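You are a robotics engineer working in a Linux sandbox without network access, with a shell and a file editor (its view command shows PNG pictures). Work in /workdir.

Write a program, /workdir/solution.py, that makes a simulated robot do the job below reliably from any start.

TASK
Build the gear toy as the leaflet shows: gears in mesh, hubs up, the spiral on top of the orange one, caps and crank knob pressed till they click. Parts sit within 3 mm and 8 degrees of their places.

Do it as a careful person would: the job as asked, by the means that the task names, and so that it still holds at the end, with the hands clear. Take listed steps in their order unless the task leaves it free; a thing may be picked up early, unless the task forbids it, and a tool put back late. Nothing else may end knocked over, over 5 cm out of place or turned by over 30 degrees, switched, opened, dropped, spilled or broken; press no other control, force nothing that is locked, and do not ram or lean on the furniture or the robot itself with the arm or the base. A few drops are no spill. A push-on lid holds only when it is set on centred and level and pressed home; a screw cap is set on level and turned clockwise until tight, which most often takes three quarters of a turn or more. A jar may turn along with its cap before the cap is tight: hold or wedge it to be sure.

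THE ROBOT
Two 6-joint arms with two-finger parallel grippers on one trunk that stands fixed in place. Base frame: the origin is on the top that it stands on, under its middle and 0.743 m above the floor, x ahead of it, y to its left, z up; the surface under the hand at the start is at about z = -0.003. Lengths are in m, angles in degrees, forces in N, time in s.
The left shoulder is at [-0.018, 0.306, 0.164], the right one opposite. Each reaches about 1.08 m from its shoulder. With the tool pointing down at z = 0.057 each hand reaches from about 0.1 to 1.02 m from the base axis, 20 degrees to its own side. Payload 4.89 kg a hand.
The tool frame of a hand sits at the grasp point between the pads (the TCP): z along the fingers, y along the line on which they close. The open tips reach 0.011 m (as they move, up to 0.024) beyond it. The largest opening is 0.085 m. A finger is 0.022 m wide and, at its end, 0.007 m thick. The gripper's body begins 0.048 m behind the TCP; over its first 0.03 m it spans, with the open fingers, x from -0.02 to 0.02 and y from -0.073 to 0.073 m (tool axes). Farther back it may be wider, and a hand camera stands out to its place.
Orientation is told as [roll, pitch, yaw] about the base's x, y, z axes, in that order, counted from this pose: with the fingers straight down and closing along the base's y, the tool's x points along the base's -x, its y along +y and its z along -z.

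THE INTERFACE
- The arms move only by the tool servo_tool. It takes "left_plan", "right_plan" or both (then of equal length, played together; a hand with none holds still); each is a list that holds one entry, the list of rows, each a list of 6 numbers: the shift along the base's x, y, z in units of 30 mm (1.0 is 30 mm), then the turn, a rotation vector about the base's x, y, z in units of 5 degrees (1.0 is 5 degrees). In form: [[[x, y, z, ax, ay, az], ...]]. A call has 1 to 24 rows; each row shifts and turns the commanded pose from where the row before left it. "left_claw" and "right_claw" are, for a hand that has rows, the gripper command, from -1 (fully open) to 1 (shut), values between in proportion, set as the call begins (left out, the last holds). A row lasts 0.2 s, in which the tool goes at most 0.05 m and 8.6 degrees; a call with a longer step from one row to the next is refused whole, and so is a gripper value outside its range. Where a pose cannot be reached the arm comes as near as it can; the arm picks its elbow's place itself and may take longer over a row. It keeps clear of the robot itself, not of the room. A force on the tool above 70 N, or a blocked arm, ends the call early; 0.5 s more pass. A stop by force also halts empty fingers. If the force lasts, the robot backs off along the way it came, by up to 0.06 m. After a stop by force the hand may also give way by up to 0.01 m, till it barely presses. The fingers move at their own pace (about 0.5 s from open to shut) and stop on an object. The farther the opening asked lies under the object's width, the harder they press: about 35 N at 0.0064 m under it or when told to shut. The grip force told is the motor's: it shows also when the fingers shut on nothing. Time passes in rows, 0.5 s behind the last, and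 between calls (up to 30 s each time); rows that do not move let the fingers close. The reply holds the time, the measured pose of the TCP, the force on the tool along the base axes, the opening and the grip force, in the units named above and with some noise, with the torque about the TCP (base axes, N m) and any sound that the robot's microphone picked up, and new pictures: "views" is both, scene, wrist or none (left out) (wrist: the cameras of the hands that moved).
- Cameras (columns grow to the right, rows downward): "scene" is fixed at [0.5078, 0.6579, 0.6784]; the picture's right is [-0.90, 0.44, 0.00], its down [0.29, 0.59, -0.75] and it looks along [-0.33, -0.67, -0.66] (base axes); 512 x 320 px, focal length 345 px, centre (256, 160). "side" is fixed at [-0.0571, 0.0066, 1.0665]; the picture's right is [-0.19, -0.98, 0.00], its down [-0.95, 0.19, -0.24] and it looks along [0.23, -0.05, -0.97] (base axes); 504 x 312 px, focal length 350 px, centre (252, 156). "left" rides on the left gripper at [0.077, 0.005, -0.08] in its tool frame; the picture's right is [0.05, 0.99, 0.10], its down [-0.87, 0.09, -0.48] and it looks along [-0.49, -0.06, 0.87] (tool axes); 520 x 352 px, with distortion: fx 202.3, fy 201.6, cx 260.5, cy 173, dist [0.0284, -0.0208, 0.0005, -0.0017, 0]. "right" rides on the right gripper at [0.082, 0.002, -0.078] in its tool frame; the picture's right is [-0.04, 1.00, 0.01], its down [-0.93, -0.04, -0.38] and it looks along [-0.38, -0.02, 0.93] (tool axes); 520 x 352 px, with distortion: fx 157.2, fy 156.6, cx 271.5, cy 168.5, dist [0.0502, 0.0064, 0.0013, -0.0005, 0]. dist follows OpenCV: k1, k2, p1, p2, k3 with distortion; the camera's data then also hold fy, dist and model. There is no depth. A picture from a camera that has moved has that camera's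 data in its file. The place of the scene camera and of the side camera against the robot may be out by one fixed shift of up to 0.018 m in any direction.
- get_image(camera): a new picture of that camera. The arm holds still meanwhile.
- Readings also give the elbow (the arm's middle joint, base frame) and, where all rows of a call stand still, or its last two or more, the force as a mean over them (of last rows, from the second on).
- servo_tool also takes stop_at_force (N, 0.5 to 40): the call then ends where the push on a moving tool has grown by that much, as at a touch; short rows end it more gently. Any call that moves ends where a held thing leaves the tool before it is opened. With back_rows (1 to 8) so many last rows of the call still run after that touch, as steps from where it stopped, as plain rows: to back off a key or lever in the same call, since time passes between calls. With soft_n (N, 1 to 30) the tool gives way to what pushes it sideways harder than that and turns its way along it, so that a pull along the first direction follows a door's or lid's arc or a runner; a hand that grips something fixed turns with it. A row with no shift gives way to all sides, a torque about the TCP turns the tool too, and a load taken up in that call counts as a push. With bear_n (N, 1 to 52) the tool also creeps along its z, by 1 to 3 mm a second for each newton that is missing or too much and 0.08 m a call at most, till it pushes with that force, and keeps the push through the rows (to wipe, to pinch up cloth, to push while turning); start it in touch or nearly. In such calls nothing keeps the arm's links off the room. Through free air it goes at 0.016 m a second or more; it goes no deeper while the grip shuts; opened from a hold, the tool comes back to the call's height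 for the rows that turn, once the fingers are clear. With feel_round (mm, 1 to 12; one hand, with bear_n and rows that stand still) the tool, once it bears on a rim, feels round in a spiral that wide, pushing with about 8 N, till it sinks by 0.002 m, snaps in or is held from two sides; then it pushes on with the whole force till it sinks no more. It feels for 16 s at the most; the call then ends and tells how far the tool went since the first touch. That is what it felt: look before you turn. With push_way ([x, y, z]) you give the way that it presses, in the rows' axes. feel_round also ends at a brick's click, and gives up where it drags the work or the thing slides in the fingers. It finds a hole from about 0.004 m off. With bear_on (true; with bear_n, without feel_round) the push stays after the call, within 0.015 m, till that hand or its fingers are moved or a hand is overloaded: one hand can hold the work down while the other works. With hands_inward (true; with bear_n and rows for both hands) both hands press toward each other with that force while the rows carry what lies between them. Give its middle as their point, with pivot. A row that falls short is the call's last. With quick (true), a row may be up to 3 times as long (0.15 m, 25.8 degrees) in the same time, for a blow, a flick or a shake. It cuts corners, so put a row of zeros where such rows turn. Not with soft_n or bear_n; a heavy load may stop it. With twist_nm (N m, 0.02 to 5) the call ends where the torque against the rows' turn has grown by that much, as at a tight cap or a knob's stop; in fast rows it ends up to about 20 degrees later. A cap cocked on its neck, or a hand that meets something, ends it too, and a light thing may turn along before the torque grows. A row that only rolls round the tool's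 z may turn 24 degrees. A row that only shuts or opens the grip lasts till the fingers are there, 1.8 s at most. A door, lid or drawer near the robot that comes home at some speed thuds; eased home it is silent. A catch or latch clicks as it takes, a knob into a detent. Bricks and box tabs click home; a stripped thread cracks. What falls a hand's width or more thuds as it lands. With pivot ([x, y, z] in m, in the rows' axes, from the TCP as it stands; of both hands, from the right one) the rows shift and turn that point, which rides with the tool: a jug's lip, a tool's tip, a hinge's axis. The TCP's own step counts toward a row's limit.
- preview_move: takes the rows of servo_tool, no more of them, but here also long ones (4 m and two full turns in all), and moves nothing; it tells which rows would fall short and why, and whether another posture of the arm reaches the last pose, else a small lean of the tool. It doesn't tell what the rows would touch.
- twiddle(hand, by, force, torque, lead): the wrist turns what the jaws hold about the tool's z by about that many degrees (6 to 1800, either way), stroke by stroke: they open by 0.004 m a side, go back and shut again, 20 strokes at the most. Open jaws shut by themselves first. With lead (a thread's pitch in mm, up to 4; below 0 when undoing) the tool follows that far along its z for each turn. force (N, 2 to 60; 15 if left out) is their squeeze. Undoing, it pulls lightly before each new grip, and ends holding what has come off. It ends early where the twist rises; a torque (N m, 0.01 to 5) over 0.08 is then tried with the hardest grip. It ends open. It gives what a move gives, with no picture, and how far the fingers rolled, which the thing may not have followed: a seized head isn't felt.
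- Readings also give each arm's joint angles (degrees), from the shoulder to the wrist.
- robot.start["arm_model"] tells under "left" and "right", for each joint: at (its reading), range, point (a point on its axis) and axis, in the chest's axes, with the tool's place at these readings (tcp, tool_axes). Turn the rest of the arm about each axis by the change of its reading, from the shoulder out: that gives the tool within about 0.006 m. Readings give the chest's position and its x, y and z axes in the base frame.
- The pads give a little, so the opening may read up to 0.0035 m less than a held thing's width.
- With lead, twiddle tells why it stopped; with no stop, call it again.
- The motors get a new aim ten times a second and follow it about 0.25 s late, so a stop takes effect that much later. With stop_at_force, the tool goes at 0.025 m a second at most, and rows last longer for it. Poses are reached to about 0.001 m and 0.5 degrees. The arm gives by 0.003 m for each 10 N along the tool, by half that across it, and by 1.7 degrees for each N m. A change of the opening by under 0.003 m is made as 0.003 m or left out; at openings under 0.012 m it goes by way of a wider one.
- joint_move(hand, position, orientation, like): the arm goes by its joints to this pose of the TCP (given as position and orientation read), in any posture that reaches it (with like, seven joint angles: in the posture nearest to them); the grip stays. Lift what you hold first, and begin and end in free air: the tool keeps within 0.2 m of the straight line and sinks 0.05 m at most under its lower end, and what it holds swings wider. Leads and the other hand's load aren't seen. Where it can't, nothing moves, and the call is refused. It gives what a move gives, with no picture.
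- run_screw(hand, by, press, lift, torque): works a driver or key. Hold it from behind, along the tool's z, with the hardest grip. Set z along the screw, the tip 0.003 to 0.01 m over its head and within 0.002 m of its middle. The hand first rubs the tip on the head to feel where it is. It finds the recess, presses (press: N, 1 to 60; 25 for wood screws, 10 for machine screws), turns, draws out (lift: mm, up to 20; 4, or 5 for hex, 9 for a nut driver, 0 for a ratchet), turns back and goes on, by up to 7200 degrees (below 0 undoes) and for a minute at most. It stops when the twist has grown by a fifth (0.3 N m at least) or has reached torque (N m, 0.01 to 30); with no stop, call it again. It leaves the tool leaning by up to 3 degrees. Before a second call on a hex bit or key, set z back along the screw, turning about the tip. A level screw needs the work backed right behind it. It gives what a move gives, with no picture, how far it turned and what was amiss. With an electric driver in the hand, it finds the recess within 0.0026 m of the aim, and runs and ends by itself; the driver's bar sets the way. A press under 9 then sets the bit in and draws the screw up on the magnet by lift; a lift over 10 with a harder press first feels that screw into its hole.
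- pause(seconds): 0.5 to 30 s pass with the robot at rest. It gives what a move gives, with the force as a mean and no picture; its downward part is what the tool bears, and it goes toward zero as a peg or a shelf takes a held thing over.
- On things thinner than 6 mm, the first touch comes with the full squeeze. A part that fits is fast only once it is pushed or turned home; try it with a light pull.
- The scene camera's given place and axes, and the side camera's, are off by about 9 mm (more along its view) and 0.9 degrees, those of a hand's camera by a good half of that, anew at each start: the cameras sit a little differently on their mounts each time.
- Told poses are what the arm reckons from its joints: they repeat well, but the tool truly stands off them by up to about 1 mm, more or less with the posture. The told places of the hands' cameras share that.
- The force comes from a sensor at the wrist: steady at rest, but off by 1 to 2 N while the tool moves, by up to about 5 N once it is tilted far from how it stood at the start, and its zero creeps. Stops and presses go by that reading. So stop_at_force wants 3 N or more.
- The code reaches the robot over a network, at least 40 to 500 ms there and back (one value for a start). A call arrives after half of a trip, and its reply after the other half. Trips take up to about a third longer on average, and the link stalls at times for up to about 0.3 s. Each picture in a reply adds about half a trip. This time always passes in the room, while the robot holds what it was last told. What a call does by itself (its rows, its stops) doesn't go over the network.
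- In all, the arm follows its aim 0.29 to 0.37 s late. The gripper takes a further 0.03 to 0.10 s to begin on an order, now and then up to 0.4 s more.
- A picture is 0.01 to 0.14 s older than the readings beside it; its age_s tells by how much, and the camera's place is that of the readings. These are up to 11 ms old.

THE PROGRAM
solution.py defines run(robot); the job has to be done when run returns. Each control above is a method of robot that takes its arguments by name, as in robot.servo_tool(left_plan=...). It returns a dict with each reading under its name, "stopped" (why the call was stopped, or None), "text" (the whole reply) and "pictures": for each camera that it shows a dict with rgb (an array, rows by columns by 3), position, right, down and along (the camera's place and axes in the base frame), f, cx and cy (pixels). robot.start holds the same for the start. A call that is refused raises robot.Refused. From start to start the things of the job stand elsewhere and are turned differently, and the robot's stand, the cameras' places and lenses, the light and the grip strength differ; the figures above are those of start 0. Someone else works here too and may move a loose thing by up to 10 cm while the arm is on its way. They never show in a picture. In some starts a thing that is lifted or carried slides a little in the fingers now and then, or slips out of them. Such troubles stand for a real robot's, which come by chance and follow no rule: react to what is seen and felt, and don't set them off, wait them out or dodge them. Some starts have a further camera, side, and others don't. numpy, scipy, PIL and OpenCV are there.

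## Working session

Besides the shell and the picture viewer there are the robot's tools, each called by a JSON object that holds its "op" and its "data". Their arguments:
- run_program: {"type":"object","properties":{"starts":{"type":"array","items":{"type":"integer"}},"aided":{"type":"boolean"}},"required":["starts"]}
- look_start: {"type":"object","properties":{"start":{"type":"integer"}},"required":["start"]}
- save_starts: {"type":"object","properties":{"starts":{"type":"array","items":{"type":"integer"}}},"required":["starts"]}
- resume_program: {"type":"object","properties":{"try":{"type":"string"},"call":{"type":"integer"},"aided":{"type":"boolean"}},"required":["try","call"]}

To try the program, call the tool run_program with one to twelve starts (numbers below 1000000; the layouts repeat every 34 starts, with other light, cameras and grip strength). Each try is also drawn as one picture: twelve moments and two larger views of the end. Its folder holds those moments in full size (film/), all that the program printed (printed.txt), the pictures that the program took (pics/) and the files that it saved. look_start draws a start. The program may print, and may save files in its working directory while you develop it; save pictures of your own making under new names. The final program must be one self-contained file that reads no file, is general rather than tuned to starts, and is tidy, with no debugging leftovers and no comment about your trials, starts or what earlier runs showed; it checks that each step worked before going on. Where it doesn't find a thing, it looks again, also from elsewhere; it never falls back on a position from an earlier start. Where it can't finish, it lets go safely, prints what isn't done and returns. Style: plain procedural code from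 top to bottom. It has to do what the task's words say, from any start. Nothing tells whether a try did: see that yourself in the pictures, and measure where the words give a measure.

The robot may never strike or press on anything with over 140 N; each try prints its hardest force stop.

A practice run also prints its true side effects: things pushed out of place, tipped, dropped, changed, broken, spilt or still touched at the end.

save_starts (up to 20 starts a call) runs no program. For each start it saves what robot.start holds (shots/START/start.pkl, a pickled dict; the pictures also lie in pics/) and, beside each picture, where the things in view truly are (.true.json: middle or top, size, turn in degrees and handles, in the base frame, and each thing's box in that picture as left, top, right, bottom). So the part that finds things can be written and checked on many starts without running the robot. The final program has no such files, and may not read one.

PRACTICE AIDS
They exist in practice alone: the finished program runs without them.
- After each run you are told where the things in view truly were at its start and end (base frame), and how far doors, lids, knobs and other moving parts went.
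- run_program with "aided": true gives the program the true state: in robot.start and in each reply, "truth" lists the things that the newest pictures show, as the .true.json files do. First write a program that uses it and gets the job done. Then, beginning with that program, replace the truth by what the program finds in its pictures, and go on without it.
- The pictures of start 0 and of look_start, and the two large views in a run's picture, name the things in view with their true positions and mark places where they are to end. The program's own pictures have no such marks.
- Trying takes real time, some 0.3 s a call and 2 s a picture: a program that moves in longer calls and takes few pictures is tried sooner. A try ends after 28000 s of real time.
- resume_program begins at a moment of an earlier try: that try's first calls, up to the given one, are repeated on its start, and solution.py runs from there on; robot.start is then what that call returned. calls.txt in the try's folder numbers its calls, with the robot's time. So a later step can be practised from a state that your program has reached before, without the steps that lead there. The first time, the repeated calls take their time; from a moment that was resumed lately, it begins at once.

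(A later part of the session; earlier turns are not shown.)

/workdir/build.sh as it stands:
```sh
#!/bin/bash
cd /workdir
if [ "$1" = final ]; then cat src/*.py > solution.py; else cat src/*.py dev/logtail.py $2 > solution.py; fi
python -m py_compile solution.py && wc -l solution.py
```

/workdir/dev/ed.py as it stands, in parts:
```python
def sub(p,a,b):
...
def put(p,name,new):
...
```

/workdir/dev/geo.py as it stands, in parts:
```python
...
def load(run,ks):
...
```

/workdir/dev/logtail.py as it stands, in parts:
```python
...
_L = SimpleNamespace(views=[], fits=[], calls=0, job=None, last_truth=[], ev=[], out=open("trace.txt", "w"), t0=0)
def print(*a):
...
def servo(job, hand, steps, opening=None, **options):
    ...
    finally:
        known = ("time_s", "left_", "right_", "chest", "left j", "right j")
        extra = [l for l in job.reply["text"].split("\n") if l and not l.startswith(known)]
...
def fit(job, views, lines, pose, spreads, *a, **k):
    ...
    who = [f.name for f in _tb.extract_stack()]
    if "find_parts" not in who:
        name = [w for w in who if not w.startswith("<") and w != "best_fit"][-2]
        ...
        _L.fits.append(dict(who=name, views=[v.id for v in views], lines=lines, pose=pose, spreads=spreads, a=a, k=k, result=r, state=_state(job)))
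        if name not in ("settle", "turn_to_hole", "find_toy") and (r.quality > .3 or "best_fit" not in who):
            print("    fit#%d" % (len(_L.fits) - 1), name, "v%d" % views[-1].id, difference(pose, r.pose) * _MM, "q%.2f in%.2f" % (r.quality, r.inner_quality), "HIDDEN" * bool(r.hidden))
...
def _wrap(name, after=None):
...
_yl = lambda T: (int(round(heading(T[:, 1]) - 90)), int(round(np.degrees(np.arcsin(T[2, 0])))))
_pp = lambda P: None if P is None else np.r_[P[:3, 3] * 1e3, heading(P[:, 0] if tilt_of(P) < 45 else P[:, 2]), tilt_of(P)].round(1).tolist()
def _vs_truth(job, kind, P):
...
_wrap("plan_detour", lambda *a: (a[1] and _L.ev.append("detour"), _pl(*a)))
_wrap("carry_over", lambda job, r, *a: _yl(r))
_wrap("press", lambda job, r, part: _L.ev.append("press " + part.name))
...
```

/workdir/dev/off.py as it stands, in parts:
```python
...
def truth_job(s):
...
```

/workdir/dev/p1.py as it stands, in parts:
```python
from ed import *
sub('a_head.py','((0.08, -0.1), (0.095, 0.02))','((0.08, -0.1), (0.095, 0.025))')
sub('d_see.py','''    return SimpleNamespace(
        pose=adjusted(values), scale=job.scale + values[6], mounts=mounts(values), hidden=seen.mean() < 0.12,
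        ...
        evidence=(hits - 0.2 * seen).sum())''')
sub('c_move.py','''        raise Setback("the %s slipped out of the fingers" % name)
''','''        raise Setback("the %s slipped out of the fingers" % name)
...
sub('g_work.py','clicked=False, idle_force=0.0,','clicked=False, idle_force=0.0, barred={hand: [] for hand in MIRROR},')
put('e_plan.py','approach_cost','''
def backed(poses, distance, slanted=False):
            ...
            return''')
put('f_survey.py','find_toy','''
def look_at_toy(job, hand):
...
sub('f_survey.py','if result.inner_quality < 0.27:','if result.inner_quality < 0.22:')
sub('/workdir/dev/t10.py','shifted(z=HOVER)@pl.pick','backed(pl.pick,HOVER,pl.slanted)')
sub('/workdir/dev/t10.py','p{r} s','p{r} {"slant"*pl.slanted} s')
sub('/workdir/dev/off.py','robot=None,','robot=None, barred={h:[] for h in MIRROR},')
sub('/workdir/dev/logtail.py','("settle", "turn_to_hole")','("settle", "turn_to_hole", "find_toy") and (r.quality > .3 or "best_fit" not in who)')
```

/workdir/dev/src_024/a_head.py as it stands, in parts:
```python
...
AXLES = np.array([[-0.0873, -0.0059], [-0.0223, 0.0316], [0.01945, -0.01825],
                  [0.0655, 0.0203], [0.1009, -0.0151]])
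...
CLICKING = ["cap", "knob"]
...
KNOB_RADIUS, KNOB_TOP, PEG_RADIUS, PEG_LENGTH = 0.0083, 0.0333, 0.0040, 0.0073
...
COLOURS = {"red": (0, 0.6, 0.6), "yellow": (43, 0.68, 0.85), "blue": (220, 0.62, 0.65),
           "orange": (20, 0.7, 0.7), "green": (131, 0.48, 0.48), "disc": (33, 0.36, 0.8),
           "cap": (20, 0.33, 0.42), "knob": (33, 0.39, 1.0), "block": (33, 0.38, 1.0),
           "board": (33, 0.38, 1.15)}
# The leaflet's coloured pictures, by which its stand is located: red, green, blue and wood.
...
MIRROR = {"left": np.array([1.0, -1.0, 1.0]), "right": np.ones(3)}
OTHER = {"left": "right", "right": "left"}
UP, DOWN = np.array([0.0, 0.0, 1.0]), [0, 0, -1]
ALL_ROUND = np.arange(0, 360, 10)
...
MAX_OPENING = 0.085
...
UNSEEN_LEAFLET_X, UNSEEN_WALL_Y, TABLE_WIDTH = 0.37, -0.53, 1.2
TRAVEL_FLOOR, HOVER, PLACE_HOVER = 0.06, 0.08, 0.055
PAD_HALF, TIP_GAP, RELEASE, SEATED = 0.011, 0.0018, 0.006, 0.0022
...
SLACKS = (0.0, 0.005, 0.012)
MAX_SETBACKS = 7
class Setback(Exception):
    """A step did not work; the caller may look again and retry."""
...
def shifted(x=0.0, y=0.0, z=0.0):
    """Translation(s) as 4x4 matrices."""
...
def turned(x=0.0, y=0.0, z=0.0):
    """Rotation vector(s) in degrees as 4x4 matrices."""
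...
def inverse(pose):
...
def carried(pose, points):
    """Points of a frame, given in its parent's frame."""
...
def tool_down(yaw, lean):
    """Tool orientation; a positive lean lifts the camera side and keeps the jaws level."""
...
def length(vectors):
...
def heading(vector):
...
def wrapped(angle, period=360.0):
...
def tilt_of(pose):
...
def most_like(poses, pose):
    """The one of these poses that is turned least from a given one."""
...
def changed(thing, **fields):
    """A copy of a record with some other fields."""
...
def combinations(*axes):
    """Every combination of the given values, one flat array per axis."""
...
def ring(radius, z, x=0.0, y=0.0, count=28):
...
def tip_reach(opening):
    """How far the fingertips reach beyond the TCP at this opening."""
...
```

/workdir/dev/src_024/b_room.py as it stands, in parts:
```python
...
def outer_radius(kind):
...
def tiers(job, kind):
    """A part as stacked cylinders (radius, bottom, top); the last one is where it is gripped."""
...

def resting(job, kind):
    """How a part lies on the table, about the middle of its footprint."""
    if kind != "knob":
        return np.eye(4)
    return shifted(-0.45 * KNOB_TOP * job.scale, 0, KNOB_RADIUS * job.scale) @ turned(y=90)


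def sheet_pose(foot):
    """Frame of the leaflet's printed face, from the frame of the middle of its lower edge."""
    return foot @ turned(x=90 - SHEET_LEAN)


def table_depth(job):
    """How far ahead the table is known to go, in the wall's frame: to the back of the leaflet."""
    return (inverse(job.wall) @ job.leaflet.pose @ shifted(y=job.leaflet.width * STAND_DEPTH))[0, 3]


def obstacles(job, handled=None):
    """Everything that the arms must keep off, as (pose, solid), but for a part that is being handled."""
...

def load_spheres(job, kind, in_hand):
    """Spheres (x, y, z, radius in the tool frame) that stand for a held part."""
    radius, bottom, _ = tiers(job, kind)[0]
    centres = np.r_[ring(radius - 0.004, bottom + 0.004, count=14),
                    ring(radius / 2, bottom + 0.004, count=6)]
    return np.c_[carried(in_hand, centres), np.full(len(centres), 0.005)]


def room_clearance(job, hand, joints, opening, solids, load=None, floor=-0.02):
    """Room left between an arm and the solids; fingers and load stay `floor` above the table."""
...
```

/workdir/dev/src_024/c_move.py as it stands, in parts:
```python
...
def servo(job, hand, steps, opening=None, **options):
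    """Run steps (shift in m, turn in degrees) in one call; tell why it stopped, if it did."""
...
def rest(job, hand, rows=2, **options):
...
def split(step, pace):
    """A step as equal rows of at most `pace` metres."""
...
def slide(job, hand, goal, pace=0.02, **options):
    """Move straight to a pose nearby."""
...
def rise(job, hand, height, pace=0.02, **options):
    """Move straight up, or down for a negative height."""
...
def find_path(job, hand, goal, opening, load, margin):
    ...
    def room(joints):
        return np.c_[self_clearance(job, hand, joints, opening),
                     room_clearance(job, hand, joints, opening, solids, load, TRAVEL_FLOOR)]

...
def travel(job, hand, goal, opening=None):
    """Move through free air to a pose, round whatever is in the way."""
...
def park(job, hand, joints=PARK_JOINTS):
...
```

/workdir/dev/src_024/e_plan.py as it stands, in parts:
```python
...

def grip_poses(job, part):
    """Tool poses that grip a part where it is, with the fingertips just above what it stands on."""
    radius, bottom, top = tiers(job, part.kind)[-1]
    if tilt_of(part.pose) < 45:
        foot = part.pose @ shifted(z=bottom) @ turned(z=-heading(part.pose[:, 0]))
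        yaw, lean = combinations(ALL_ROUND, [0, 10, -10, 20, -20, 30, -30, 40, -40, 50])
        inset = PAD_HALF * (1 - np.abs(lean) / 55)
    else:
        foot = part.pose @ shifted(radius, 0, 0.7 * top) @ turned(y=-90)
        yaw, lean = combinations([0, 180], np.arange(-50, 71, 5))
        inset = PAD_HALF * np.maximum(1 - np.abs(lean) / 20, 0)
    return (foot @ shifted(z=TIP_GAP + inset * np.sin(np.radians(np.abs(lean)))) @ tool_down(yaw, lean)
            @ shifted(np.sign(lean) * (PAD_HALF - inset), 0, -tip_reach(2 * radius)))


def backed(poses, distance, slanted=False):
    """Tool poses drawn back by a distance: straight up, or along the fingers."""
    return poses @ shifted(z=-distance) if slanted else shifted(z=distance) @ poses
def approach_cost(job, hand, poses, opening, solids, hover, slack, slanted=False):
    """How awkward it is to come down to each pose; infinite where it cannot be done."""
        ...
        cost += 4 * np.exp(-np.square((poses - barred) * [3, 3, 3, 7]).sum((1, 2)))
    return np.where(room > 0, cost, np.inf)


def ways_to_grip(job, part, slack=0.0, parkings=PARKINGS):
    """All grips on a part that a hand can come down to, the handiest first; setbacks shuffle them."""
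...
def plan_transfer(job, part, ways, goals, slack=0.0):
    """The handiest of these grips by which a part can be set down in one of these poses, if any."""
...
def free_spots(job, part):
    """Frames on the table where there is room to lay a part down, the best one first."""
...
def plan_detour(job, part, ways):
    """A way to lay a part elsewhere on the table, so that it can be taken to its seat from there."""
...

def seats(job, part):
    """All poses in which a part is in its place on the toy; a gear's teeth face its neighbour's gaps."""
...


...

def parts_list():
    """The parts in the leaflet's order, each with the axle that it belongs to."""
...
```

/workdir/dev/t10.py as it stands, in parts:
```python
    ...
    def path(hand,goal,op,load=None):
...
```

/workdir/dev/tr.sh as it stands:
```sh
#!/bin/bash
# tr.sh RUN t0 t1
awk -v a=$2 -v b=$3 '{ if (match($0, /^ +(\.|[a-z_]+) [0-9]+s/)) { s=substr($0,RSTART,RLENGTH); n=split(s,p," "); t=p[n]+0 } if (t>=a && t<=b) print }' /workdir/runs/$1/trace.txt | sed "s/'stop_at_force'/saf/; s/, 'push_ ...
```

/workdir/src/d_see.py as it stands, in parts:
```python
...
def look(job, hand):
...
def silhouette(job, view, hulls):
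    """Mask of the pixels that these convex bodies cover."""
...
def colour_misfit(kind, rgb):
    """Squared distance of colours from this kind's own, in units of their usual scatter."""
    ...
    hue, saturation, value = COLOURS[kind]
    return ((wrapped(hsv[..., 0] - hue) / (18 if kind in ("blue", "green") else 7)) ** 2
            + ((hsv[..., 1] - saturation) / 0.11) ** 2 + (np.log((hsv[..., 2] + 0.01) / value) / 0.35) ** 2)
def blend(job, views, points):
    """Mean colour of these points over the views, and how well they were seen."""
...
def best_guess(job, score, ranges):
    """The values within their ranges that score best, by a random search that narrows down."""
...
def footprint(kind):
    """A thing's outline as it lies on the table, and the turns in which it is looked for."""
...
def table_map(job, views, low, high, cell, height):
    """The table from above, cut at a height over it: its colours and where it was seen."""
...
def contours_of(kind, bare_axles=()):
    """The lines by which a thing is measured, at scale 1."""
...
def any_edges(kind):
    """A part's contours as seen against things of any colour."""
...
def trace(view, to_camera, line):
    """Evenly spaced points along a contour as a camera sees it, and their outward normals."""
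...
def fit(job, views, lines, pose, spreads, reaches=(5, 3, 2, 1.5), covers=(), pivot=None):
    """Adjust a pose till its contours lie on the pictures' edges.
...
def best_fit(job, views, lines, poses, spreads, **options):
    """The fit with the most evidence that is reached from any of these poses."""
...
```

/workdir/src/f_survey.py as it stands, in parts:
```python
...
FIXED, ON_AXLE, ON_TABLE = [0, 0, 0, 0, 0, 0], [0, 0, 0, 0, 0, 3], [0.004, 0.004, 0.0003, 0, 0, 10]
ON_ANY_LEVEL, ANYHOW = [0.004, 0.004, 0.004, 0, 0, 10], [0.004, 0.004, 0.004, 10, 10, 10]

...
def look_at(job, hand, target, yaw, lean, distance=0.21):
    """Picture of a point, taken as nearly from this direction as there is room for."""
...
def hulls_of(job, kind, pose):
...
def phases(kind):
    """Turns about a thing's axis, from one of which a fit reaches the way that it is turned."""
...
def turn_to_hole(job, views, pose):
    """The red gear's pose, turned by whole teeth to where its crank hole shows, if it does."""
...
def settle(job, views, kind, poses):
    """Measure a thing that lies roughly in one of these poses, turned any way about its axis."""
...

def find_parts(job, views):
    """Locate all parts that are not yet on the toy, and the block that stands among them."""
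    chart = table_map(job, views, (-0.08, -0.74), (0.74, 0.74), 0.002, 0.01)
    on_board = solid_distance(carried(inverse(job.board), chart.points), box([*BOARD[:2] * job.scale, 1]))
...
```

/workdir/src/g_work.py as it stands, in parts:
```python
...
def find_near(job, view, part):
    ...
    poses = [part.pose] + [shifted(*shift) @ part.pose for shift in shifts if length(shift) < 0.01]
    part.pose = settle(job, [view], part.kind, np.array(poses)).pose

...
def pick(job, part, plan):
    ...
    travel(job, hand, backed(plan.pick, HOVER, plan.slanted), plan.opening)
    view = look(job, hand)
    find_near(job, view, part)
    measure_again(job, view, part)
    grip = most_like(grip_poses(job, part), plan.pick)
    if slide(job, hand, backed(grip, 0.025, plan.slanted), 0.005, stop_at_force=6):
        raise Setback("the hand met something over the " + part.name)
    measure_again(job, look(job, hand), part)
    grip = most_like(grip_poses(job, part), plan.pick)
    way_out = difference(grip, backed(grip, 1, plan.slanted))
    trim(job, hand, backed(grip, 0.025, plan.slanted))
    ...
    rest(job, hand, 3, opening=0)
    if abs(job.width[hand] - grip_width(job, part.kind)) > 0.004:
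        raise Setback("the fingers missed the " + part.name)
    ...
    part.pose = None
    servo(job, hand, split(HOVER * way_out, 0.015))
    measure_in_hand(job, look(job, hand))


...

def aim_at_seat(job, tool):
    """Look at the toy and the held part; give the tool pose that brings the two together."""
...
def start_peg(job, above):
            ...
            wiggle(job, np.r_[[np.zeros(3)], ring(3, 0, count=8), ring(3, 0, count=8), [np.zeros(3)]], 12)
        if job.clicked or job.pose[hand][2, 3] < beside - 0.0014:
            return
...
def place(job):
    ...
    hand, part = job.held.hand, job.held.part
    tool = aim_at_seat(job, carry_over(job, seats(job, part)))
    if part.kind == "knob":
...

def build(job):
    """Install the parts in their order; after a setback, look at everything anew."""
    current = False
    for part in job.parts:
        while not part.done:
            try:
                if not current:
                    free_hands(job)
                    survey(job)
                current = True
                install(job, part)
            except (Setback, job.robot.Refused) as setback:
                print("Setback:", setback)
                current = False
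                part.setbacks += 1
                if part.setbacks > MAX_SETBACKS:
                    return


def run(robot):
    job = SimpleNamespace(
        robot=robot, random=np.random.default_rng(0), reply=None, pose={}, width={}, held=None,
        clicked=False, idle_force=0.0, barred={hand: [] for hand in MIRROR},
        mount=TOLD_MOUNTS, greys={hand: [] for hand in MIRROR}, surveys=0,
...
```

```bash
cd /workdir; sed -i 's/known = ("time_s", /known = ("head pan", "time_s", /' dev/logtail.py; W=170 dev/tr.sh 025_start30 700 745 | sed 's/head pan.*65.9\]//' | grep -v "fit#.*in_hand" | head -50; grep -n "touch_height\|wiggle\|pivot" runs/025_start30/trace.txt | head -5; grep "'bear_n': [56]" runs/025_start30/trace.txt | sed 's/head pan.*//; s/{.*}//' | head -20
```

```text
 . 700s l {'views': 'wrist'} [ 367.8 -271.2 99.7] F [0.5, 0.5, -0.6] w 0.0272 
 fit#565 measure_again v88 [ 0.09 -0.02 -0.01 0. 0. 0.02] q0.72 in0.72 
 . 704s l {saf: 6} [ 369.1 -272.8 44.1] F [1.2, 0.3, -0.7] w 0.0272 
 . 706s l {'views': 'wrist'} [ 369.1 -272.8 44. ] F [1.2, 0.3, -0.8] w 0.0272 
 fit#566 measure_again v89 [-0.57 0.16 -0.06 0. 0. 0.22] q0.56 in0.56 
 . 707s l [ 368. -271.9 44. ] F [1.4, -0.2, -0.8] w 0.0272 
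 . 710s l {saf: 5} [ 368.1 -271.9 19. ] F [0.9, 0.0, -0.5] w 0.0272 
 . 712s l [ 368.1 -271.8 19. ] F [1.0, 0.0, -0.1] w 0.0167 
 . 714s l [ 367.9 -271.7 98.7] F [1.6, 0.2, -1.5] w 0.0167 
 . 715s l {'views': 'wrist'} [ 367.9 -271.7 98.7] F [1.5, 0.0, -1.3] w 0.0167 
 measure_in_hand 715s (cpu 0.2) err [-0.8 -0.2 0.4] tilt 90 true 90
 . 721s l [279.9 65.1 106.7] F [-0.9, -0.7, 0.3] w 0.0167 
 carry_over 721s (cpu 0.3) (-104, 50)
 . 722s l {'views': 'wrist'} [280. 65.1 106.8] F [-0.9, -0.7, 0.5] w 0.0167 
 measure_in_hand 722s (cpu 0.1) err [-0.5 -0.4 1.5] tilt 0 true 0
 fit#577 measure_toy v91 [-0.62 0.1 -0.01 0. 0. -0.02] q0.60 in0.45 
 fit#578 measure_toy v91 [-0.09 0.04 -0.01 0. 0. -0.04] q0.60 in0.45 
 . 726s l {saf: 6} [279.4 64.8 62.9] F [-0.8, -0.7, 0.0] w 0.0167 
 . 727s l {'views': 'wrist'} [279.3 64.9 62.9] F [-0.9, -0.7, 0.0] w 0.0167 
 measure_in_hand 727s (cpu 0.2) err [-0.2 -0.1 0.8] tilt 0 true 0
 fit#584 measure_toy v92 [ 0.15 0.15 -0.01 0. 0. -0.02] q0.63 in0.55 
 fit#585 measure_toy v92 [-0.01 0.01 -0.01 0. 0. -0.01] q0.64 in0.55 
 . 730s l [279.1 65. 64. ] F [-0.7, -1.0, -0.1] w 0.0167 
 . 731s l [279.1 65. 64. ] F [-0.7, -0.8, -0.2] w 0.0167 
 . 732s l [279.6 60.4 63.7] F [-0.9, -0.5, -0.2] w 0.0167 
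 . 734s l {saf: 4} [279.9 60.2 59.2] F [-0.8, -0.6, 0.2] w 0.0167  / row 5: touch
 . 736s l {'bear_n': 5.9} [279.8 60. 59.1] F [-1.5, 0.1, 6.4] w 0.0167 
 touch_height 736s (cpu 0.0) 59.1
 . 738s l [280. 60. 62.1] F [-1.0, 0.1, -0.5] w 0.0167 
 . 739s l [279.3 65.5 62.9] F [-0.5, -1.1, -0.2] w 0.0167 
 . 740s l [279.4 65.5 64. ] F [-0.6, -1.5, -0.7] w 0.0167 
 . 742s l {saf: 4} [279.3 65.4 59.6] F [-0.8, -1.3, 0.7] w 0.0167  / row 5: touch
 . 744s l {'bear_n': 5.9} [279.3 65.1 59. ] F [-0.9, -0.4, 3.8] w 0.0167 
 touch_height 744s (cpu 0.0) 59.0
670:  touch_height 736s (cpu 0.0) 59.1
676:  touch_height 744s (cpu 0.0) 59.0
677:    . 750s l {'bear_n': 11.9, 'push_way': [0, 0, -1], 'pivot': [0.004510461955051337, 0.0190288110220124, -0.037408857806005905]} [279.2  64.5  57.7] F [-1.4, 2.2, 13.5] w 0.0167 head pan, tilt: [4.3, 65.9]
683:  touch_height 758s (cpu 0.0) 59.1
688:  touch_height 765s (cpu 0.0) 58.9
    . 736s l  [279.8  60.   59.1] F [-1.5, 0.1, 6.4] w 0.0167 
    . 744s l  [279.3  65.1  59. ] F [-0.9, -0.4, 3.8] w 0.0167 
    . 758s l  [280.5  65.3  59.1] F [-1.4, 0.7, 7.0] w 0.0167 
    . 765s l  [280.9  66.8  58.9] F [-1.4, 0.2, 6.6] w 0.0167 
    . 774s l  [277.6  66.6  59.3] F [-0.7, 0.2, 7.0] w 0.0167 
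    . 783s l  [276.6  65.   59. ] F [-0.9, -0.1, 4.1] w 0.0167 
    . 789s l  [277.8  63.9  59.1] F [-1.2, 0.1, 4.0] w 0.0167 
    . 796s l  [279.8  64.2  59. ] F [-1.0, -0.5, 4.0] w 0.0167 
    . 803s l  [282.6  65.3  59.3] F [-1.2, 0.4, 7.4] w 0.0167 
    . 810s l  [282.1  67.9  58.9] F [-1.5, 0.1, 6.8] w 0.0167 
    . 819s l  [280.8  69.1  59.3] F [-1.1, 0.1, 7.7] w 0.0167 
    . 829s l  [277.7  69.1  59.2] F [-0.5, 0.4, 4.2] w 0.0167 
    . 839s l  [275.9  68.1  58.9] F [-1.8, 0.1, 7.7] w 0.0167 
    . 847s l  [275.1  65.4  59.2] F [-1.6, 0.2, 8.0] w 0.0167 
    . 854s l  [276.2  63.   58.9] F [-1.6, 0.2, 7.3] w 0.0167 
    . 860s l  [277.4  61.8  59. ] F [-1.7, -0.4, 6.9] w 0.0167 
    . 869s l  [280.5  61.7  58.8] F [-1.0, -0.2, 3.9] w 0.0167 
    . 882s l  [282.   63.1  59.1] F [-0.8, 0.0, 4.0] w 0.0167 
    . 1038s l  [276.8  63.6  62.3] F [-1.1, 0.5, 6.6] w 0.0167 
    . 1045s l  [275.4  69.5  61.8] F [-1.5, 0.8, 6.2] w 0.0167 
```

```bash
cd /workdir; cat > dev/t20.py <<'E'
import glob,re
for f in sorted(glob.glob('/workdir/runs/02[2-9]*/trace.txt')):
    L=open(f).read().split('\n');o=[];b=None
    for l in L:
        if 'plan_transfer' in l: b=None
        if 'carry_over' in l: c=l.split(') ')[-1]
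        if 'touch_height' in l:
            h=float(l.split()[-1])
            if b is None: b=h;o.append('|'+c)
            elif len(o)<6: o.append('%.1f'%(b-h))
        elif b and 'pivot' in l:
            m=re.search(r'} \[(.*?)\] F \[(.*?)\]',l);o.append('W%.1f%s'%(b-float(m[1].split()[2]),'*'*('snap' in l)))
        elif b and 'snap' in l: o.append('snap@'+(re.search(r"bear_n': ([\d.]+)",l) or [0,'?'])[1])
    print(f[14:-10],*o)
E
python dev/t20.py
```

```text
022_start0 |(53, -45) 3.2 W6.8*
022_start10
022_start21 |(66, -40) 0.8 W4.6 snap@29.4
022_start25 |(61, -31) 0.2 0.2 0.3 -0.1 0.1 snap@8.4 W6.7
022_start33 |(44, -50) 0.5 0.1 0.1 -0.1 -0.1 |(41, -45) W2.8 snap@30.6
022_start7
023_start1 |(53, -50) 0.9 W2.8 snap@39.8
023_start10 |(-146, 55) 0.3 W3.4 snap@40.1
023_start11 |(-29, -40) 1.6 W7.0*
023_start12 |(58, -35) 4.6 W6.6*
023_start13 |(59, -35) 2.0 W8.0*
023_start3 |(59, -45) 0.4 W1.8 snap@51.7
023_start4 |(47, -40) 3.3 W6.5*
023_start5 |(-47, -35) 3.8 W6.7*
023_start6
023_start7 |(32, -55) 0.8 W2.8 snap@29.4
023_start8 |(65, -40) 2.9 W7.3*
023_start9 |(37, -55) 1.3 W4.3 snap@19.4
024_start14 |(15, 65) snap@? 6.7
024_start15 |(43, -50) 1.0 W3.1 snap@28.9
024_start16 |(-48, 55) 1.9 W4.7 snap@20.2
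024_start17 |(-145, 60) 1.2 W3.6 snap@29.8
024_start18 |(71, -35) 2.2 W7.0*
024_start19 |(52, -45) 3.6 W6.9*
024_start20 |(51, -45) 3.1 W7.1*
024_start22
024_start23 |(64, -35) 0.0 W0.1 0.1 -0.1 1.2 W5.6*
024_start24 |(32, -55) 1.1 W2.9 snap@39.8
024_start26 |(64, -35) 4.1 W7.3*
024_start6 |(3, -55) 2.3 W6.9*
025_start2 |(59, -35) 2.2 W7.0*
025_start20 |(55, -45) 3.2 W7.2*
025_start27 |(43, -35) 1.5 W6.4*
025_start28 |(57, -40) 1.9 W5.1 snap@19.7
025_start29 |(60, -35) -0.1 W0.1 -0.2 -0.1 0.1 W6.4*
025_start30 |(-104, 50) 0.1 W1.4 0.0 0.2 -0.2 W0.3 |(57, -40) W1.6 snap@52.0
025_start31 |(59, -35) 0.7 W1.9 snap@40.4
025_start32 |(64, -40) 1.9 W5.4 snap@20.2
```

```bash
cd /workdir; rm -rf dev/src_025; cp -r src dev/src_025; git mv 2>/dev/null; mv src/g_work.py src/h_work.py; cd dev; cat > /tmp/e1.py <<'E'
import sys; sys.path.insert(0,'/workdir/dev')
from ed import *
W='h_work.py'
sub(W,"beside - 0.0014","beside - 0.0009")
# room
put('b_room.py','resting','''
def resting(job, kind):
    """How a part usually lies on the table, about the middle of its footprint."""
    if kind != "knob":
        return np.eye(4)
    return shifted(-0.45 * KNOB_TOP * job.scale, 0, KNOB_RADIUS * job.scale) @ turned(y=90)


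def middle_of(job, kind):
    """The frame at a part's half height, in the part's own frame."""
    return shifted(z=tiers(job, kind)[-1][2] / 2)


def astray(job, part):
    """Whether a loose part has tumbled over, or lies on something else than the table."""
    usual = shifted(z=job.table) @ resting(job, part.kind)
    return abs(tilt_of(part.pose) - tilt_of(usual)) > 12 or abs(part.pose[2, 3] - usual[2, 3]) > 0.004
''')
put('b_room.py','load_spheres','''
def load_spheres(job, kind, in_hand):
    """Spheres (x, y, z, radius in the tool frame) that stand for a held part."""
    centres = np.concatenate([ring(radius - 0.004, z, count=14) for radius, bottom, top in tiers(job, kind)
                              for z in (bottom + 0.004, top - 0.004)])
    return np.c_[carried(in_hand, centres), np.full(len(centres), 0.005)]
''')
sub('c_move.py','''                     room_clearance(job, hand, joints, opening, solids, load, TRAVEL_FLOOR)]''',
'''                     room_clearance(job, hand, joints, opening, solids, load),
                     room_clearance(job, hand, joints, opening, [], load, TRAVEL_FLOOR)]''')
# grips
put('e_plan.py','grip_width','''
def gripped_tier(job, part):
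    """The cylinder by which a part is taken: the top one, or the widest if it has tumbled."""
    rows = tiers(job, part.kind)
    return rows[-1 if tilt_of(part.pose) < 50 else rows[:, 0].argmax()]


def grip_width(job, part):
    return 2 * gripped_tier(job, part)[0]
''')
put('e_plan.py','grip_poses','''
def grip_poses(job, part):
    """Tool poses that grip a part where it is, with the fingertips just above what it stands on."""
    radius, bottom, top = gripped_tier(job, part)
    tilt = tilt_of(part.pose)
    if 50 < tilt < 125:
        foot = part.pose @ turned(z=heading(-part.pose[2])) @ shifted(radius, 0, 0.7 * top) @ turned(y=-90)
        yaw, lean = combinations([0, 180], np.arange(-50, 71, 5))
        corner = PAD_HALF * np.maximum(1 - np.abs(lean) / 20, 0)
    else:
        foot = part.pose @ (shifted(z=bottom) if tilt < 90 else shifted(z=top) @ turned(y=180))
        foot = foot @ turned(z=-heading(foot[:, 0]))
        yaw, lean = combinations(ALL_ROUND, np.arange(-40, 51 if tilt < 90 else 71, 10))
        corner = PAD_HALF * (1 - np.abs(lean) / 48)
    return (foot @ turned(z=yaw) @ shifted(np.sign(lean) * corner, 0, TIP_GAP) @ tool_down(0, lean)
            @ shifted(np.sign(lean) * PAD_HALF, 0, -tip_reach(2 * radius)))
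''')
sub('e_plan.py','grip_width(job, part.kind)','grip_width(job, part)')
sub(W,'grip_width(job, part.kind)','grip_width(job, part)')
sub('e_plan.py','return np.where(room > 0, cost, np.inf)','return np.where((room > 0) & (opening <= MAX_OPENING), cost, np.inf)')
sub('e_plan.py','''def seats(job, part):''','''def plan_righting(job, part, ways):
    """A grip on a stray part and a release just over a free spot, from which it settles the right way up.

    Where the hand cannot turn it that far, the part is only moved to where there is more room.
    """
    best, limit = None, np.inf
    yaw, lean, height = combinations(ALL_ROUND[::3], np.arange(-90, 91, 10), np.arange(0.015, 0.065, 0.007))
    tools = np.concatenate([spot @ shifted(z=height) @ tool_down(yaw, lean) for spot in free_spots(job, part)[:3]])
    body = np.concatenate(hulls_of(job, part.kind, part.pose))[::2]
    for hand in {way.hand for way in ways}:
        own = [way for way in ways if way.hand == hand]
        costs = approach_cost(own[0].scene, hand, tools, own[0].opening, obstacles(job, part), PLACE_HOVER, 0, True)
        releases, costs = tools[np.isfinite(costs)], costs[np.isfinite(costs)]
        for way in own if len(releases) else []:
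            tips = np.outer([PAD_HALF, -PAD_HALF], [1, 0, 0]) + tip_reach(grip_width(job, part)) * UP
            fall = (releases[:, 2, :3] @ np.r_[tips, carried(inverse(way.pick), body)].T).min(1)
            fall += releases[:, 2, 3] - job.table
            tilt = tilt_of(releases @ inverse(way.pick) @ part.pose)
            askew = np.abs(tilt - tilt_of(resting(job, part.kind)))
            totals = (way.cost + costs + np.where(fall > 0.001, 200 * fall, np.inf)
                      + np.where(askew < 62, askew, 200 + np.abs(tilt - tilt_of(part.pose))) / 4)
            if totals.min() < limit:
                best, limit = changed(way, release=releases[totals.argmin()]), totals.min()
    return best


def seats(job, part):''')
sub('e_plan.py','''def parts_list():''','''def loose_twins(job, part):
    """The parts of this one's kind that are not on the toy."""
    return [other for other in job.parts if other.kind == part.kind and not other.placed]


def parts_list():''')
sub('a_head.py','''"board": (33, 0.38, 1.15)}''','''"board": (33, 0.38, 1.15), "table": (0, 0, 0.6)}''')
sub('d_see.py','''return ((wrapped(hsv[..., 0] - hue) / (18 if kind in ("blue", "green") else 7)) ** 2''',
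 '''return ((wrapped(hsv[..., 0] - hue) / {"blue": 18, "green": 18, "table": np.inf}.get(kind, 7)) ** 2''')
sub('f_survey.py','''ON_ANY_LEVEL, ANYHOW = [0.004, 0.004, 0.004, 0, 0, 10], [0.004, 0.004, 0.004, 10, 10, 10]''','''ANYHOW = [0.004, 0.004, 0.004, 10, 10, 10]''')
sub('f_survey.py','''    find_parts(job, views)
''','''    find_parts(job, views)
    return views
''')
open('/workdir/src/g_stray.py','w').write('''

# ---------------------------------------------------------------- parts that have gone astray

def colour_views(job, views, part):
    """The views, showing only where the part's colour is, apart from its twins, the axles and the block."""
    known = [carried(job.board, axle.points * job.scale) for axle in contours_of("board", range(len(AXLES)))[1:]]
    if job.block is not None:
        known.append(carried(job.block, 1.1 * contours_of("block")[0].points))
    for other in job.parts:
        if other.kind == part.kind and other is not part and other.pose is not None:
            known += hulls_of(job, other.kind, other.pose)
    masks = []
    for view in views:
        least = np.min([colour_misfit(kind, view.smooth) for kind in COLOURS], 0)
        alike = (colour_misfit(part.kind, view.smooth) < np.minimum(least + 1.5, 16)) & ~silhouette(job, view, known)
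        masks.append(changed(view, rgb=cv2.GaussianBlur(np.float32(alike), (0, 0), 1.5)[..., None]))
    return masks


def colour_peaks(job, views, part):
    """Poses of a part at the three spots over the table and the toy that show most of its colour."""
    views, size = colour_views(job, views, part), outer_radius(part.kind)
    charts = [table_map(job, views, *TABLE_CORNERS, 0.005, height) for height in (0.01, 0.022, 0.034, 0.046)]
    points = np.array([chart.points for chart in charts])
    alike = np.array([chart.rgb[..., 0] * chart.seen for chart in charts])
    spread = np.array([0, 1, 1]) * size / charts[0].cell
    merit = ndimage.gaussian_filter(alike, 0.5 * spread) - ndimage.gaussian_filter(alike, 1.5 * spread)
    peaks = []
    for _ in range(3):
        peaks.append(points[np.unravel_index(merit.argmax(), merit.shape)])
        merit[length(points - peaks[-1]) < size + 0.025] = -1
    return [shifted(*peak) @ inverse(middle_of(job, part.kind)) for peak in peaks]


def pose_in(job, views, part, guess):
    """How a part lies near a guessed pose, any way up, by its colour and then its edges; None if it is not there."""
    middle, masks = middle_of(job, part.kind), colour_views(job, views, part)
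    body = 0.8 * np.concatenate(hulls_of(job, part.kind, inverse(middle)))[::2]
    centre = (guess @ middle)[:3, 3]

    def frames(values):
        return shifted(*(centre + values[:, :3]).T) @ turned(*values[:, 3:].T)

    def colour_share(middles):
        return blend(job, masks, carried(middles, body))[0].mean((-1, -2))

    values, _ = best_guess(job, lambda guesses: colour_share(frames(guesses)),
                           [(-0.03, 0.03), (-0.03, 0.03), (-0.02, 0.02), (-90, 90), (-90, 90)])
    rough = frames(values[None])[0]
    level = shifted(*rough[:3, 3])
    middles = np.r_[[guess @ middle], rough @ turned(y=[0, 180]), level @ turned(y=[0, 180])]
    if part.kind in CLICKING:
        middles = np.r_[middles, level @ turned(z=ALL_ROUND[::4]) @ turned(y=90)]
    poses = np.concatenate(middles[:, None] @ phases(part.kind)) @ inverse(middle)
    result = best_fit(job, views, any_edges(part.kind), poses, ANYHOW, reaches=(6, 4, 3, 2, 1.5))
    job.debug = (result.quality, colour_share(result.pose @ middle), result.pose, rough)
    if not convincing(part, result) or colour_share(result.pose @ middle) < 0.35:
        return None
    return turn_to_hole(job, views, result.pose) if part.kind == "red" else result.pose


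def examine(job, part, guess):
    """Look at a place from all round and note how the part lies there, if it does."""
    hand = "left" if guess[1, 3] > 0 else "right"
    park(job, OTHER[hand])
    views = [look_at(job, hand, guess[:3, 3], yaw * MIRROR[hand][1], -20, 0.17) for yaw in (-90, 0, 90, 170)]
    part.pose = pose_in(job, views, part, guess)
    if part.pose is not None and not astray(job, part):
        usual = resting(job, part.kind)
        yaw = heading((part.pose @ inverse(usual))[:, 0])
        middle = (part.pose @ middle_of(job, part.kind))[:2, 3]
        part.pose = settle(job, views, part.kind, shifted(*middle, job.table) @ turned(z=[yaw]) @ usual).pose


def recover(job, views, part):
    """After a setback, find out how a part and its loose twins lie; one that has gone astray is due first."""
    seat = seats(job, part)[0]
    for twin in loose_twins(job, part):
        for guess in [twin.pose] * (twin.pose is not None) + colour_peaks(job, views, twin) + [seat]:
            examine(job, twin, guess)
            if twin.pose is not None:
                if astray(job, twin):
                    part.pose, twin.pose = twin.pose, part.pose
                break
    if part.pose is not None:
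        local = inverse(seat) @ part.pose
        proud = 0.008 if part.kind in CLICKING else SEATED
        if length(local[:2, 3]) < 0.003 and abs(local[2, 3]) < proud and tilt_of(local) < 12:
            part.pose = seat @ turned(z=heading(local[:, 0]))
            part.placed, part.done = True, part.kind not in CLICKING
''')
sub('f_survey.py','(-0.08, -0.74), (0.74, 0.74), 0.002','*TABLE_CORNERS, 0.002')
sub('a_head.py','TRAVEL_FLOOR, HOVER,','TABLE_CORNERS = (-0.08, -0.74), (0.74, 0.74)\nTRAVEL_FLOOR, HOVER,')
put(W,'measure_again','''
def aim_at_part(job, part, plan, search):
    """Measure a part on the table again from where the hand is; give the planned grip on it."""
    if not astray(job, part):
        view = look(job, plan.hand)
        result = fit(job, [view], contours_of(part.kind), find_near(job, view, part) if search else part.pose, ON_TABLE)
        if not convincing(part, result):
            raise Setback("the %s is not where it was" % part.name)
        part.pose = result.pose
    return most_like(grip_poses(job, part), plan.pick)
''')
sub(W,"    part.pose = settle(job, [view], part.kind, np.array(poses)).pose","    return settle(job, [view], part.kind, np.array(poses)).pose")
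sub(W,'''    view = look(job, hand)
    find_near(job, view, part)
    measure_again(job, view, part)
    grip = most_like(grip_poses(job, part), plan.pick)
''','''    grip = aim_at_part(job, part, plan, search=True)
''')
sub(W,'''    measure_again(job, look(job, hand), part)
    grip = most_like(grip_poses(job, part), plan.pick)
''','''    grip = aim_at_part(job, part, plan, search=False)
''')
sub(W,'''    servo(job, hand, split(HOVER * way_out, 0.015))
    measure_in_hand(job, look(job, hand))
''','''    servo(job, hand, split(HOVER * way_out, 0.015))
''')
sub(W,'''    tool = aim_at_seat(job, carry_over(''','''    measure_in_hand(job, look(job, hand))
    tool = aim_at_seat(job, carry_over(''')
sub(W,'''def aim_at_seat(job, tool):''','''def set_right(job, release):
    """Let the held stray settle on the table from this tool pose, and see that it lies as it should."""
    held = job.held
    travel(job, held.hand, backed(release, PLACE_HOVER, True))
    slide(job, held.hand, release, 0.004, stop_at_force=5)
    job.held = None
    rest(job, held.hand, 4, opening=min(held.width + 2 * RELEASE, MAX_OPENING))
    slide(job, held.hand, backed(release, PLACE_HOVER, True), 0.006)
    rise(job, held.hand, PLACE_HOVER)
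    middle = (release @ held.pose @ middle_of(job, held.part.kind))[:2, 3]
    held.part.pose = shifted(*middle, job.table) @ resting(job, held.part.kind)
    examine(job, held.part, held.part.pose)
    if held.part.pose is None or astray(job, held.part):
        raise Setback("the %s does not lie the right way up" % held.part.name)


def aim_at_seat(job, tool):''')
put(W,'install','''
def fetch_stray(job, part):
    """Take a part that has gone astray, and put it back on the table."""
    for slack in SLACKS:
        plan = plan_righting(job, part, ways_to_grip(job, part, slack))
        if plan is not None:
            pick(job, part, plan)
            set_right(job, plan.release)
            return
    raise Setback("the %s cannot be gripped where it fell" % part.name)


def fetch(job, part):
    """Take a part or one of its twins from the table to the toy, or to a handier spot if need be."""
    twins = [twin for twin in loose_twins(job, part) if twin.pose is not None and not astray(job, twin)]
    for slack in SLACKS:
        for twin in twins:
            part.pose, twin.pose = twin.pose, part.pose
            ways = ways_to_grip(job, part, slack)
            plan = plan_transfer(job, part, ways, seats(job, part), slack)
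            if plan is not None:
                pick(job, part, plan)
                place(job)
                return
        plan = plan_detour(job, part, ways)
        if plan is not None:
            pick(job, part, plan)
            lay_down(job, plan.goals)
            return
    raise Setback("the %s cannot be gripped where it lies" % part.name)


def install(job, part):
    """Take a part one stage on towards its place."""
    if part.pose is None:
        raise Setback("the %s was not found" % part.name)
    if part.placed:
        press(job, part)
    elif astray(job, part):
        fetch_stray(job, part)
    else:
        fetch(job, part)
''')
put(W,'build','''
def build(job):
    """Install the parts in their order; after a setback, look at everything anew."""
    current = False
    for part in job.parts:
        while not part.done:
            try:
                if current:
                    install(job, part)
                else:
                    free_hands(job)
                    views = survey(job)
                    if part.setbacks and not part.placed:
                        recover(job, views, part)
                    current = True
            except (Setback, job.robot.Refused) as setback:
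                print("Setback:", setback)
                current = False
                part.placed &= part.kind in CLICKING
                part.setbacks += 1
                if part.setbacks > MAX_SETBACKS:
                    return
''')
L='/workdir/dev/logtail.py'
sub(L,'_wrap("carry_over"','''_wrap("plan_righting", lambda job, r, part, *a: (part.name, r and (r.hand, _yl(r.pick), r.slanted, _yl(r.release), _pp(r.release @ inverse(r.pick) @ part.pose))))
_wrap("pose_in", lambda job, r, views, part, guess: ("v%d" % views[0].id, part.name, _pp(guess)[:3], "q%.2f c%.2f" % job.debug[:2], _pp(job.debug[2]), r is not None and _vs_truth(job, part.kind, r)))
_wrap("set_right", lambda job, r, *a: _L.ev.append("righted"))
_wrap("carry_over"''')
sub(L,'("settle", "turn_to_hole", "find_toy")','("settle", "turn_to_hole", "find_toy", "pose_in")')
sub(L,'if "find_parts" not in who:','if "find_parts" not in who and "pose_in" not in who:')
E
python /tmp/e1.py; cd ..; ./build.sh dev; cat dev/t10.py; cat dev/x_knob.py; python - <<'E'
import glob,json,collections
c=collections.Counter()
for f in glob.glob('/workdir/shots/*/pics/*.true.json')+glob.glob('/workdir/shots/*/*.true.json'):
    d=json.load(open(f))
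    for t in (d if isinstance(d,list) else d.get('things',[])): c[t['name'],round(t.get('tilt',-1))]+=1
print(c, len(glob.glob('/workdir/shots/*')))
E
```

```text
1951 solution.py
from off import *
L=lambda T:int(round(np.degrees(np.arcsin(T[2,0]))))
for s in eval(sys.argv[1]):
    job=truth_job(s);t=time.time();o=[]
    def path(hand,goal,op,load=None):
        for m in (.015,.015,.01,.01,.005,.005):
            if find_path(job,hand,goal,op,load,m) is not None: break
            o.append('NOPATH')
        job.pose[hand]=goal
    for p in job.parts:
        G=seats(job,p)
        if p.pose is None: p.pose=G[0];continue
        pl=None
        for stage in range(2):
          for slack in SLACKS:
            ways=ways_to_grip(job,p,slack);pl=plan_transfer(job,p,ways,G,slack)
            if pl: break
            d=plan_detour(job,p,ways)
            if d: o.append(f"DETOUR {d.hand[0]}{L(d.pick)} s{slack} c{d.cost:.1f}");p.pose=d.goals[0];break
          if pl or not d: break
        if not pl: o.append(f"{p.kind}{p.pose[:2,3].round(2)}:NONE");p.pose=G[0];continue
        r=[i for i,q in enumerate(PARKINGS) if q is pl.parking][0]
        if r or slack or pl.cost>4.5 or p.kind=='knob': o.append(f"{p.kind}:{pl.hand[0]}{L(pl.pick)} p{r} {"slant"*pl.slanted} s{slack*1e3:.0f} c{pl.cost:.1f}")
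        path(OTHER[pl.hand],arm_shape(OTHER[pl.hand],pl.parking)[0],.03);path(pl.hand,backed(pl.pick,HOVER,pl.slanted),pl.opening)
        ih=inverse(pl.pick)@p.pose;p.pose=None;T=G@inverse(ih);c=approach_cost(job,pl.hand,T,pl.opening-.005,obstacles(job),PLACE_HOVER,.002)
        path(pl.hand,shifted(z=PLACE_HOVER)@T[c.argmin()],pl.opening-.011,load_spheres(job,p.kind,ih))
        p.pose=G[0]
    print(s,round(time.time()-t),' | '.join(o),flush=True)

def run(robot):
    job = SimpleNamespace(robot=robot, pose={}, width={}, held=None, clicked=False)
    note(job, robot.start)
    h = "left"
    P0 = job.pose[h]; F0 = np.array(job.reply[h + "_ft_force"])
    def show(tag):
        _bi.print(tag, job.reply["time_s"], (difference(P0, job.pose[h]) * _MM), job.reply[h + "_ft_force"] - F0, int(job.clicked), [(t["centre"], t["tilt"]) for t in job.reply.get("truth") or [] if "knob" in t["name"]], (job.reply["stopped"] or "")[:60])
    lower(job, h, 0.012, 5)
    a = np.radians(np.arange(17) * 45)
    T = np.r_[[[0, 0]], 3 * np.c_[np.cos(a), np.sin(a)], [[0, 0]] * 2]
    steps = np.c_[np.zeros((len(T) - 1, 3)), np.diff(T, axis=0), np.zeros(len(T) - 1)]
    pv = list(np.array([0.3206, 0.0148, 0.018]) - job.pose[h][:3, 3])
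    servo(job, h, steps, bear_n=12, push_way=[0, 0, -1], pivot=pv, views="wrist"); show("rock")
    if job.clicked: return
    rise(job, h, 0.003, 0.002)
    rest(job, h, 3, opening=0.022); rise(job, h, 0.08, views="wrist"); show("free")
    P0 = shifted(0.3205, 0.0142, 0.019 + 0.0313) @ tool_down(30, 0) @ shifted(z=-tip_reach(0))
    slide(job, h, shifted(z=0.06) @ P0, opening=0); slide(job, h, shifted(z=0.02) @ P0); trim(job, h, shifted(z=0.02) @ P0); F0 = np.array(job.reply[h + "_ft_force"])
    lower(job, h, 0.03, 4); show("touch")
    for f in (10, 20, 30, 40, 50, 50):
        if not job.clicked: rest(job, h, 8, bear_n=f, views="wrist"); show(f)
    rise(job, h, 0.05, views="wrist"); show("end")
Counter({('axle cap', 0): 796, ('gear board', 0): 160, ('red gear', 0): 160, ('blue gear', 0): 160, ('orange gear', 0): 160, ('green gear', 0): 160, ('spiral disc', 0): 160, ('crank knob', 90): 160, ('gear toy leaflet', 0): 160, ('yellow gear', 0): 156}) 40
```

```bash
cd /workdir/dev; cat > t21.py <<'E'
from off import *
L=lambda T:int(round(np.degrees(np.arcsin(T[2,0]))))
for s in eval(sys.argv[1]):
    job=truth_job(s);t=time.time();o=[]
    for p in job.parts:
        G=seats(job,p)
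        if p.pose is not None and p.kind not in('red','blue','knob') and (p.kind!='cap' or p.axle<3):
            top=tiers(job,p.kind)[-1][2]
            p.pose=p.pose@(shifted(z=top)@turned(y=180) if p.name!='cap of red' else shifted(z=.0104*job.scale)@turned(y=90))
            for slack in SLACKS:
                r=plan_righting(job,p,ways_to_grip(job,p,slack))
                if r: break
            if r:
                P=r.release@inverse(r.pick)@p.pose
                o.append('%s %s%d%s>%d t%.0f f%.0f'%(p.kind[:3],r.hand[0],L(r.pick),'s'*r.slanted,L(r.release),tilt_of(P),(np.concatenate(hulls_of(job,p.kind,P))[:,2].min()-job.table)*1e3))
            else: o.append(p.kind+' NONE')
        p.pose=G[0];p.placed=True
    print(s,round(time.time()-t),' | '.join(o),flush=True)
E
python t21.py "range(0,34,3)" & python t10.py "range(0,34,3)" > o1.txt; wait; cat o1.txt
```

```text
0 39 yel r70>-50 t60 f14 | ora l70>-50 t60 f17 | gre l70>-50 t60 f11 | dis r-40>80 t60 f30 | cap l-30>60 t0 f16 | cap r-40>80 t60 f39 | cap l70>-50 t60 f24
3 45 yel r70>-50 t60 f13 | ora l70>-50 t60 f17 | gre r70>-50 t60 f11 | dis r-40s>80 t60 f30 | cap r60>-30 t0 f3 | cap l70>-50 t60 f24 | cap l70>-50 t60 f24
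6 48 yel l70>-50 t60 f14 | ora r70>-50 t60 f17 | gre r70>-50 t60 f11 | dis l-40>80 t60 f30 | cap l-30>60 t0 f16 | cap r70>-50 t60 f24 | cap l70>-50 t60 f24
9 51 yel l70>-50 t60 f14 | ora l70>-50 t60 f17 | gre l70>-50 t60 f12 | dis r70>-50 t60 f17 | cap l60>-30 t0 f4 | cap r-40>80 t60 f39 | cap r70>-50 t60 f25
12 43 yel r70>-50 t60 f14 | ora l70>-50 t60 f17 | gre l70>-50 t60 f12 | dis r70>-50 t60 f17 | cap r45>-40 t5 f7 | cap l70>-50 t60 f24 | cap r70>-50 t60 f24
15 41 yel l70>-50 t60 f14 | ora l70>-50 t60 f17 | gre l70>-50 t60 f12 | dis r70>-50 t60 f17 | cap l50>-40 t0 f8 | cap l70>-50 t60 f25 | cap l70>-50 t60 f25
18 45 yel r70>-50 t60 f14 | ora l70>-50 t60 f17 | gre l70>-50 t60 f11 | dis r70>-50 t60 f17 | cap l60>-30 t0 f3 | cap r70>-50 t60 f24 | cap l70>-50 t60 f24
21 44 yel r70>-50 t60 f14 | ora r70>-50 t60 f17 | gre l70>-50 t60 f12 | dis r70>-50 t60 f17 | cap l-20>70 t0 f14 | cap l70>-50 t60 f25 | cap l-40>80 t60 f39
24 44 yel l70>-50 t60 f13 | ora l70>-50 t60 f17 | gre r70>-50 t60 f11 | dis r-40>80 t60 f30 | cap r50>-40 t0 f7 | cap l70>-50 t60 f24 | cap r-40>80 t60 f39
27 44 yel l70>-50 t60 f15 | ora r70>-50 t60 f18 | gre r70>-50 t60 f12 | dis r70>-50 t60 f17 | cap l50>-40 t0 f8 | cap l70>-50 t60 f25 | cap r70>-50 t60 f25
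30 36 yel l70>-50 t60 f13 | ora l70>-50 t60 f16 | gre l70>-50 t60 f11 | dis r-40>80 t60 f30 | cap l-40>50 t0 f11 | cap l70>-50 t60 f24 | cap r70>-50 t60 f24
33 38 yel r70>-50 t60 f15 | ora l70>-50 t60 f18 | gre l70>-50 t60 f12 | dis r70>-50 t60 f17 | cap l-40>50 t0 f12 | cap l70>-50 t60 f25 | cap r70>-50 t60 f25
0 28 cap:l-30 p0  s0 c6.5 | knob:l45 p0  s0 c6.6
3 21 knob:r50 p0  s0 c6.0
6 21 orange:r40 p0  s0 c5.4 | knob:r35 p0  s0 c7.1
9 21 knob:r50 p1  s0 c8.1
12 22 disc:r40 p0  s0 c4.7 | knob:r55 p0  s0 c5.9
15 32 knob:r45 p0  s0 c6.2
18 35 DETOUR r0 s0.0 c1.5 | knob:r55 p0  s0 c5.9
21 21 knob:r50 p1  s0 c8.7
24 20 knob:r35 p0  s0 c7.1
27 27 DETOUR l0 s0.0 c1.7 | knob:l55 p0  s0 c6.1
30 20 knob:l-40 p0  s0 c6.7
33 21 knob:l40 p2  s0 c10.8
```

```bash
cd /workdir; cat > dev/x_stray.py <<'E'

_fetch, _done = fetch, set()
_PLAN = {"yellow": "flip", "orange": "flip", "green": "flip", "disc": "flip", "cap of orange": "flip"}
def _truth_of(kind):
    return [(np.round(t["centre"], 3).tolist(), t["tilt"]) for t in _L.last_truth if kind in t["name"]]
def fetch(job, part):
    global resting
    how = _PLAN.get(part.name)
    if how is None or part.name in _done: return _fetch(job, part)
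    _done.add(part.name)
    rng = np.random.default_rng(int(job.reply["time_s"] * 10))
    ways = ways_to_grip(job, part) or ways_to_grip(job, part, 0.005)
    if how == "flip":
        keep, resting = resting, lambda *a: turned(y=180)
        plan = plan_righting(job, part, ways)
        resting = keep
        pick(job, part, plan)
        h, w = plan.hand, job.held.width
        travel(job, h, backed(plan.release, PLACE_HOVER, True)); slide(job, h, plan.release, 0.01)
        job.held = None
        rest(job, h, 4, opening=w + 0.015); slide(job, h, backed(plan.release, PLACE_HOVER, True), 0.01)
    else:
        plan = plan_transfer(job, part, ways, seats(job, part)) or ways[0]
        pick(job, part, plan)
        h, w = plan.hand, job.held.width
        goal = job.board @ shifted(rng.uniform(-.15, .15), rng.uniform(-.08, .08), 0.04) @ turned(z=ALL_ROUND) @ resting(job, part.kind)
        carry_over(job, goal); rise(job, h, -0.035)
        job.held = None
        rest(job, h, 4, opening=w + 0.015)
    raise Setback("SABOTAGE %s %s" % (how, part.name))
E
./build.sh dev dev/x_stray.py
```

```text
1981 solution.py
```

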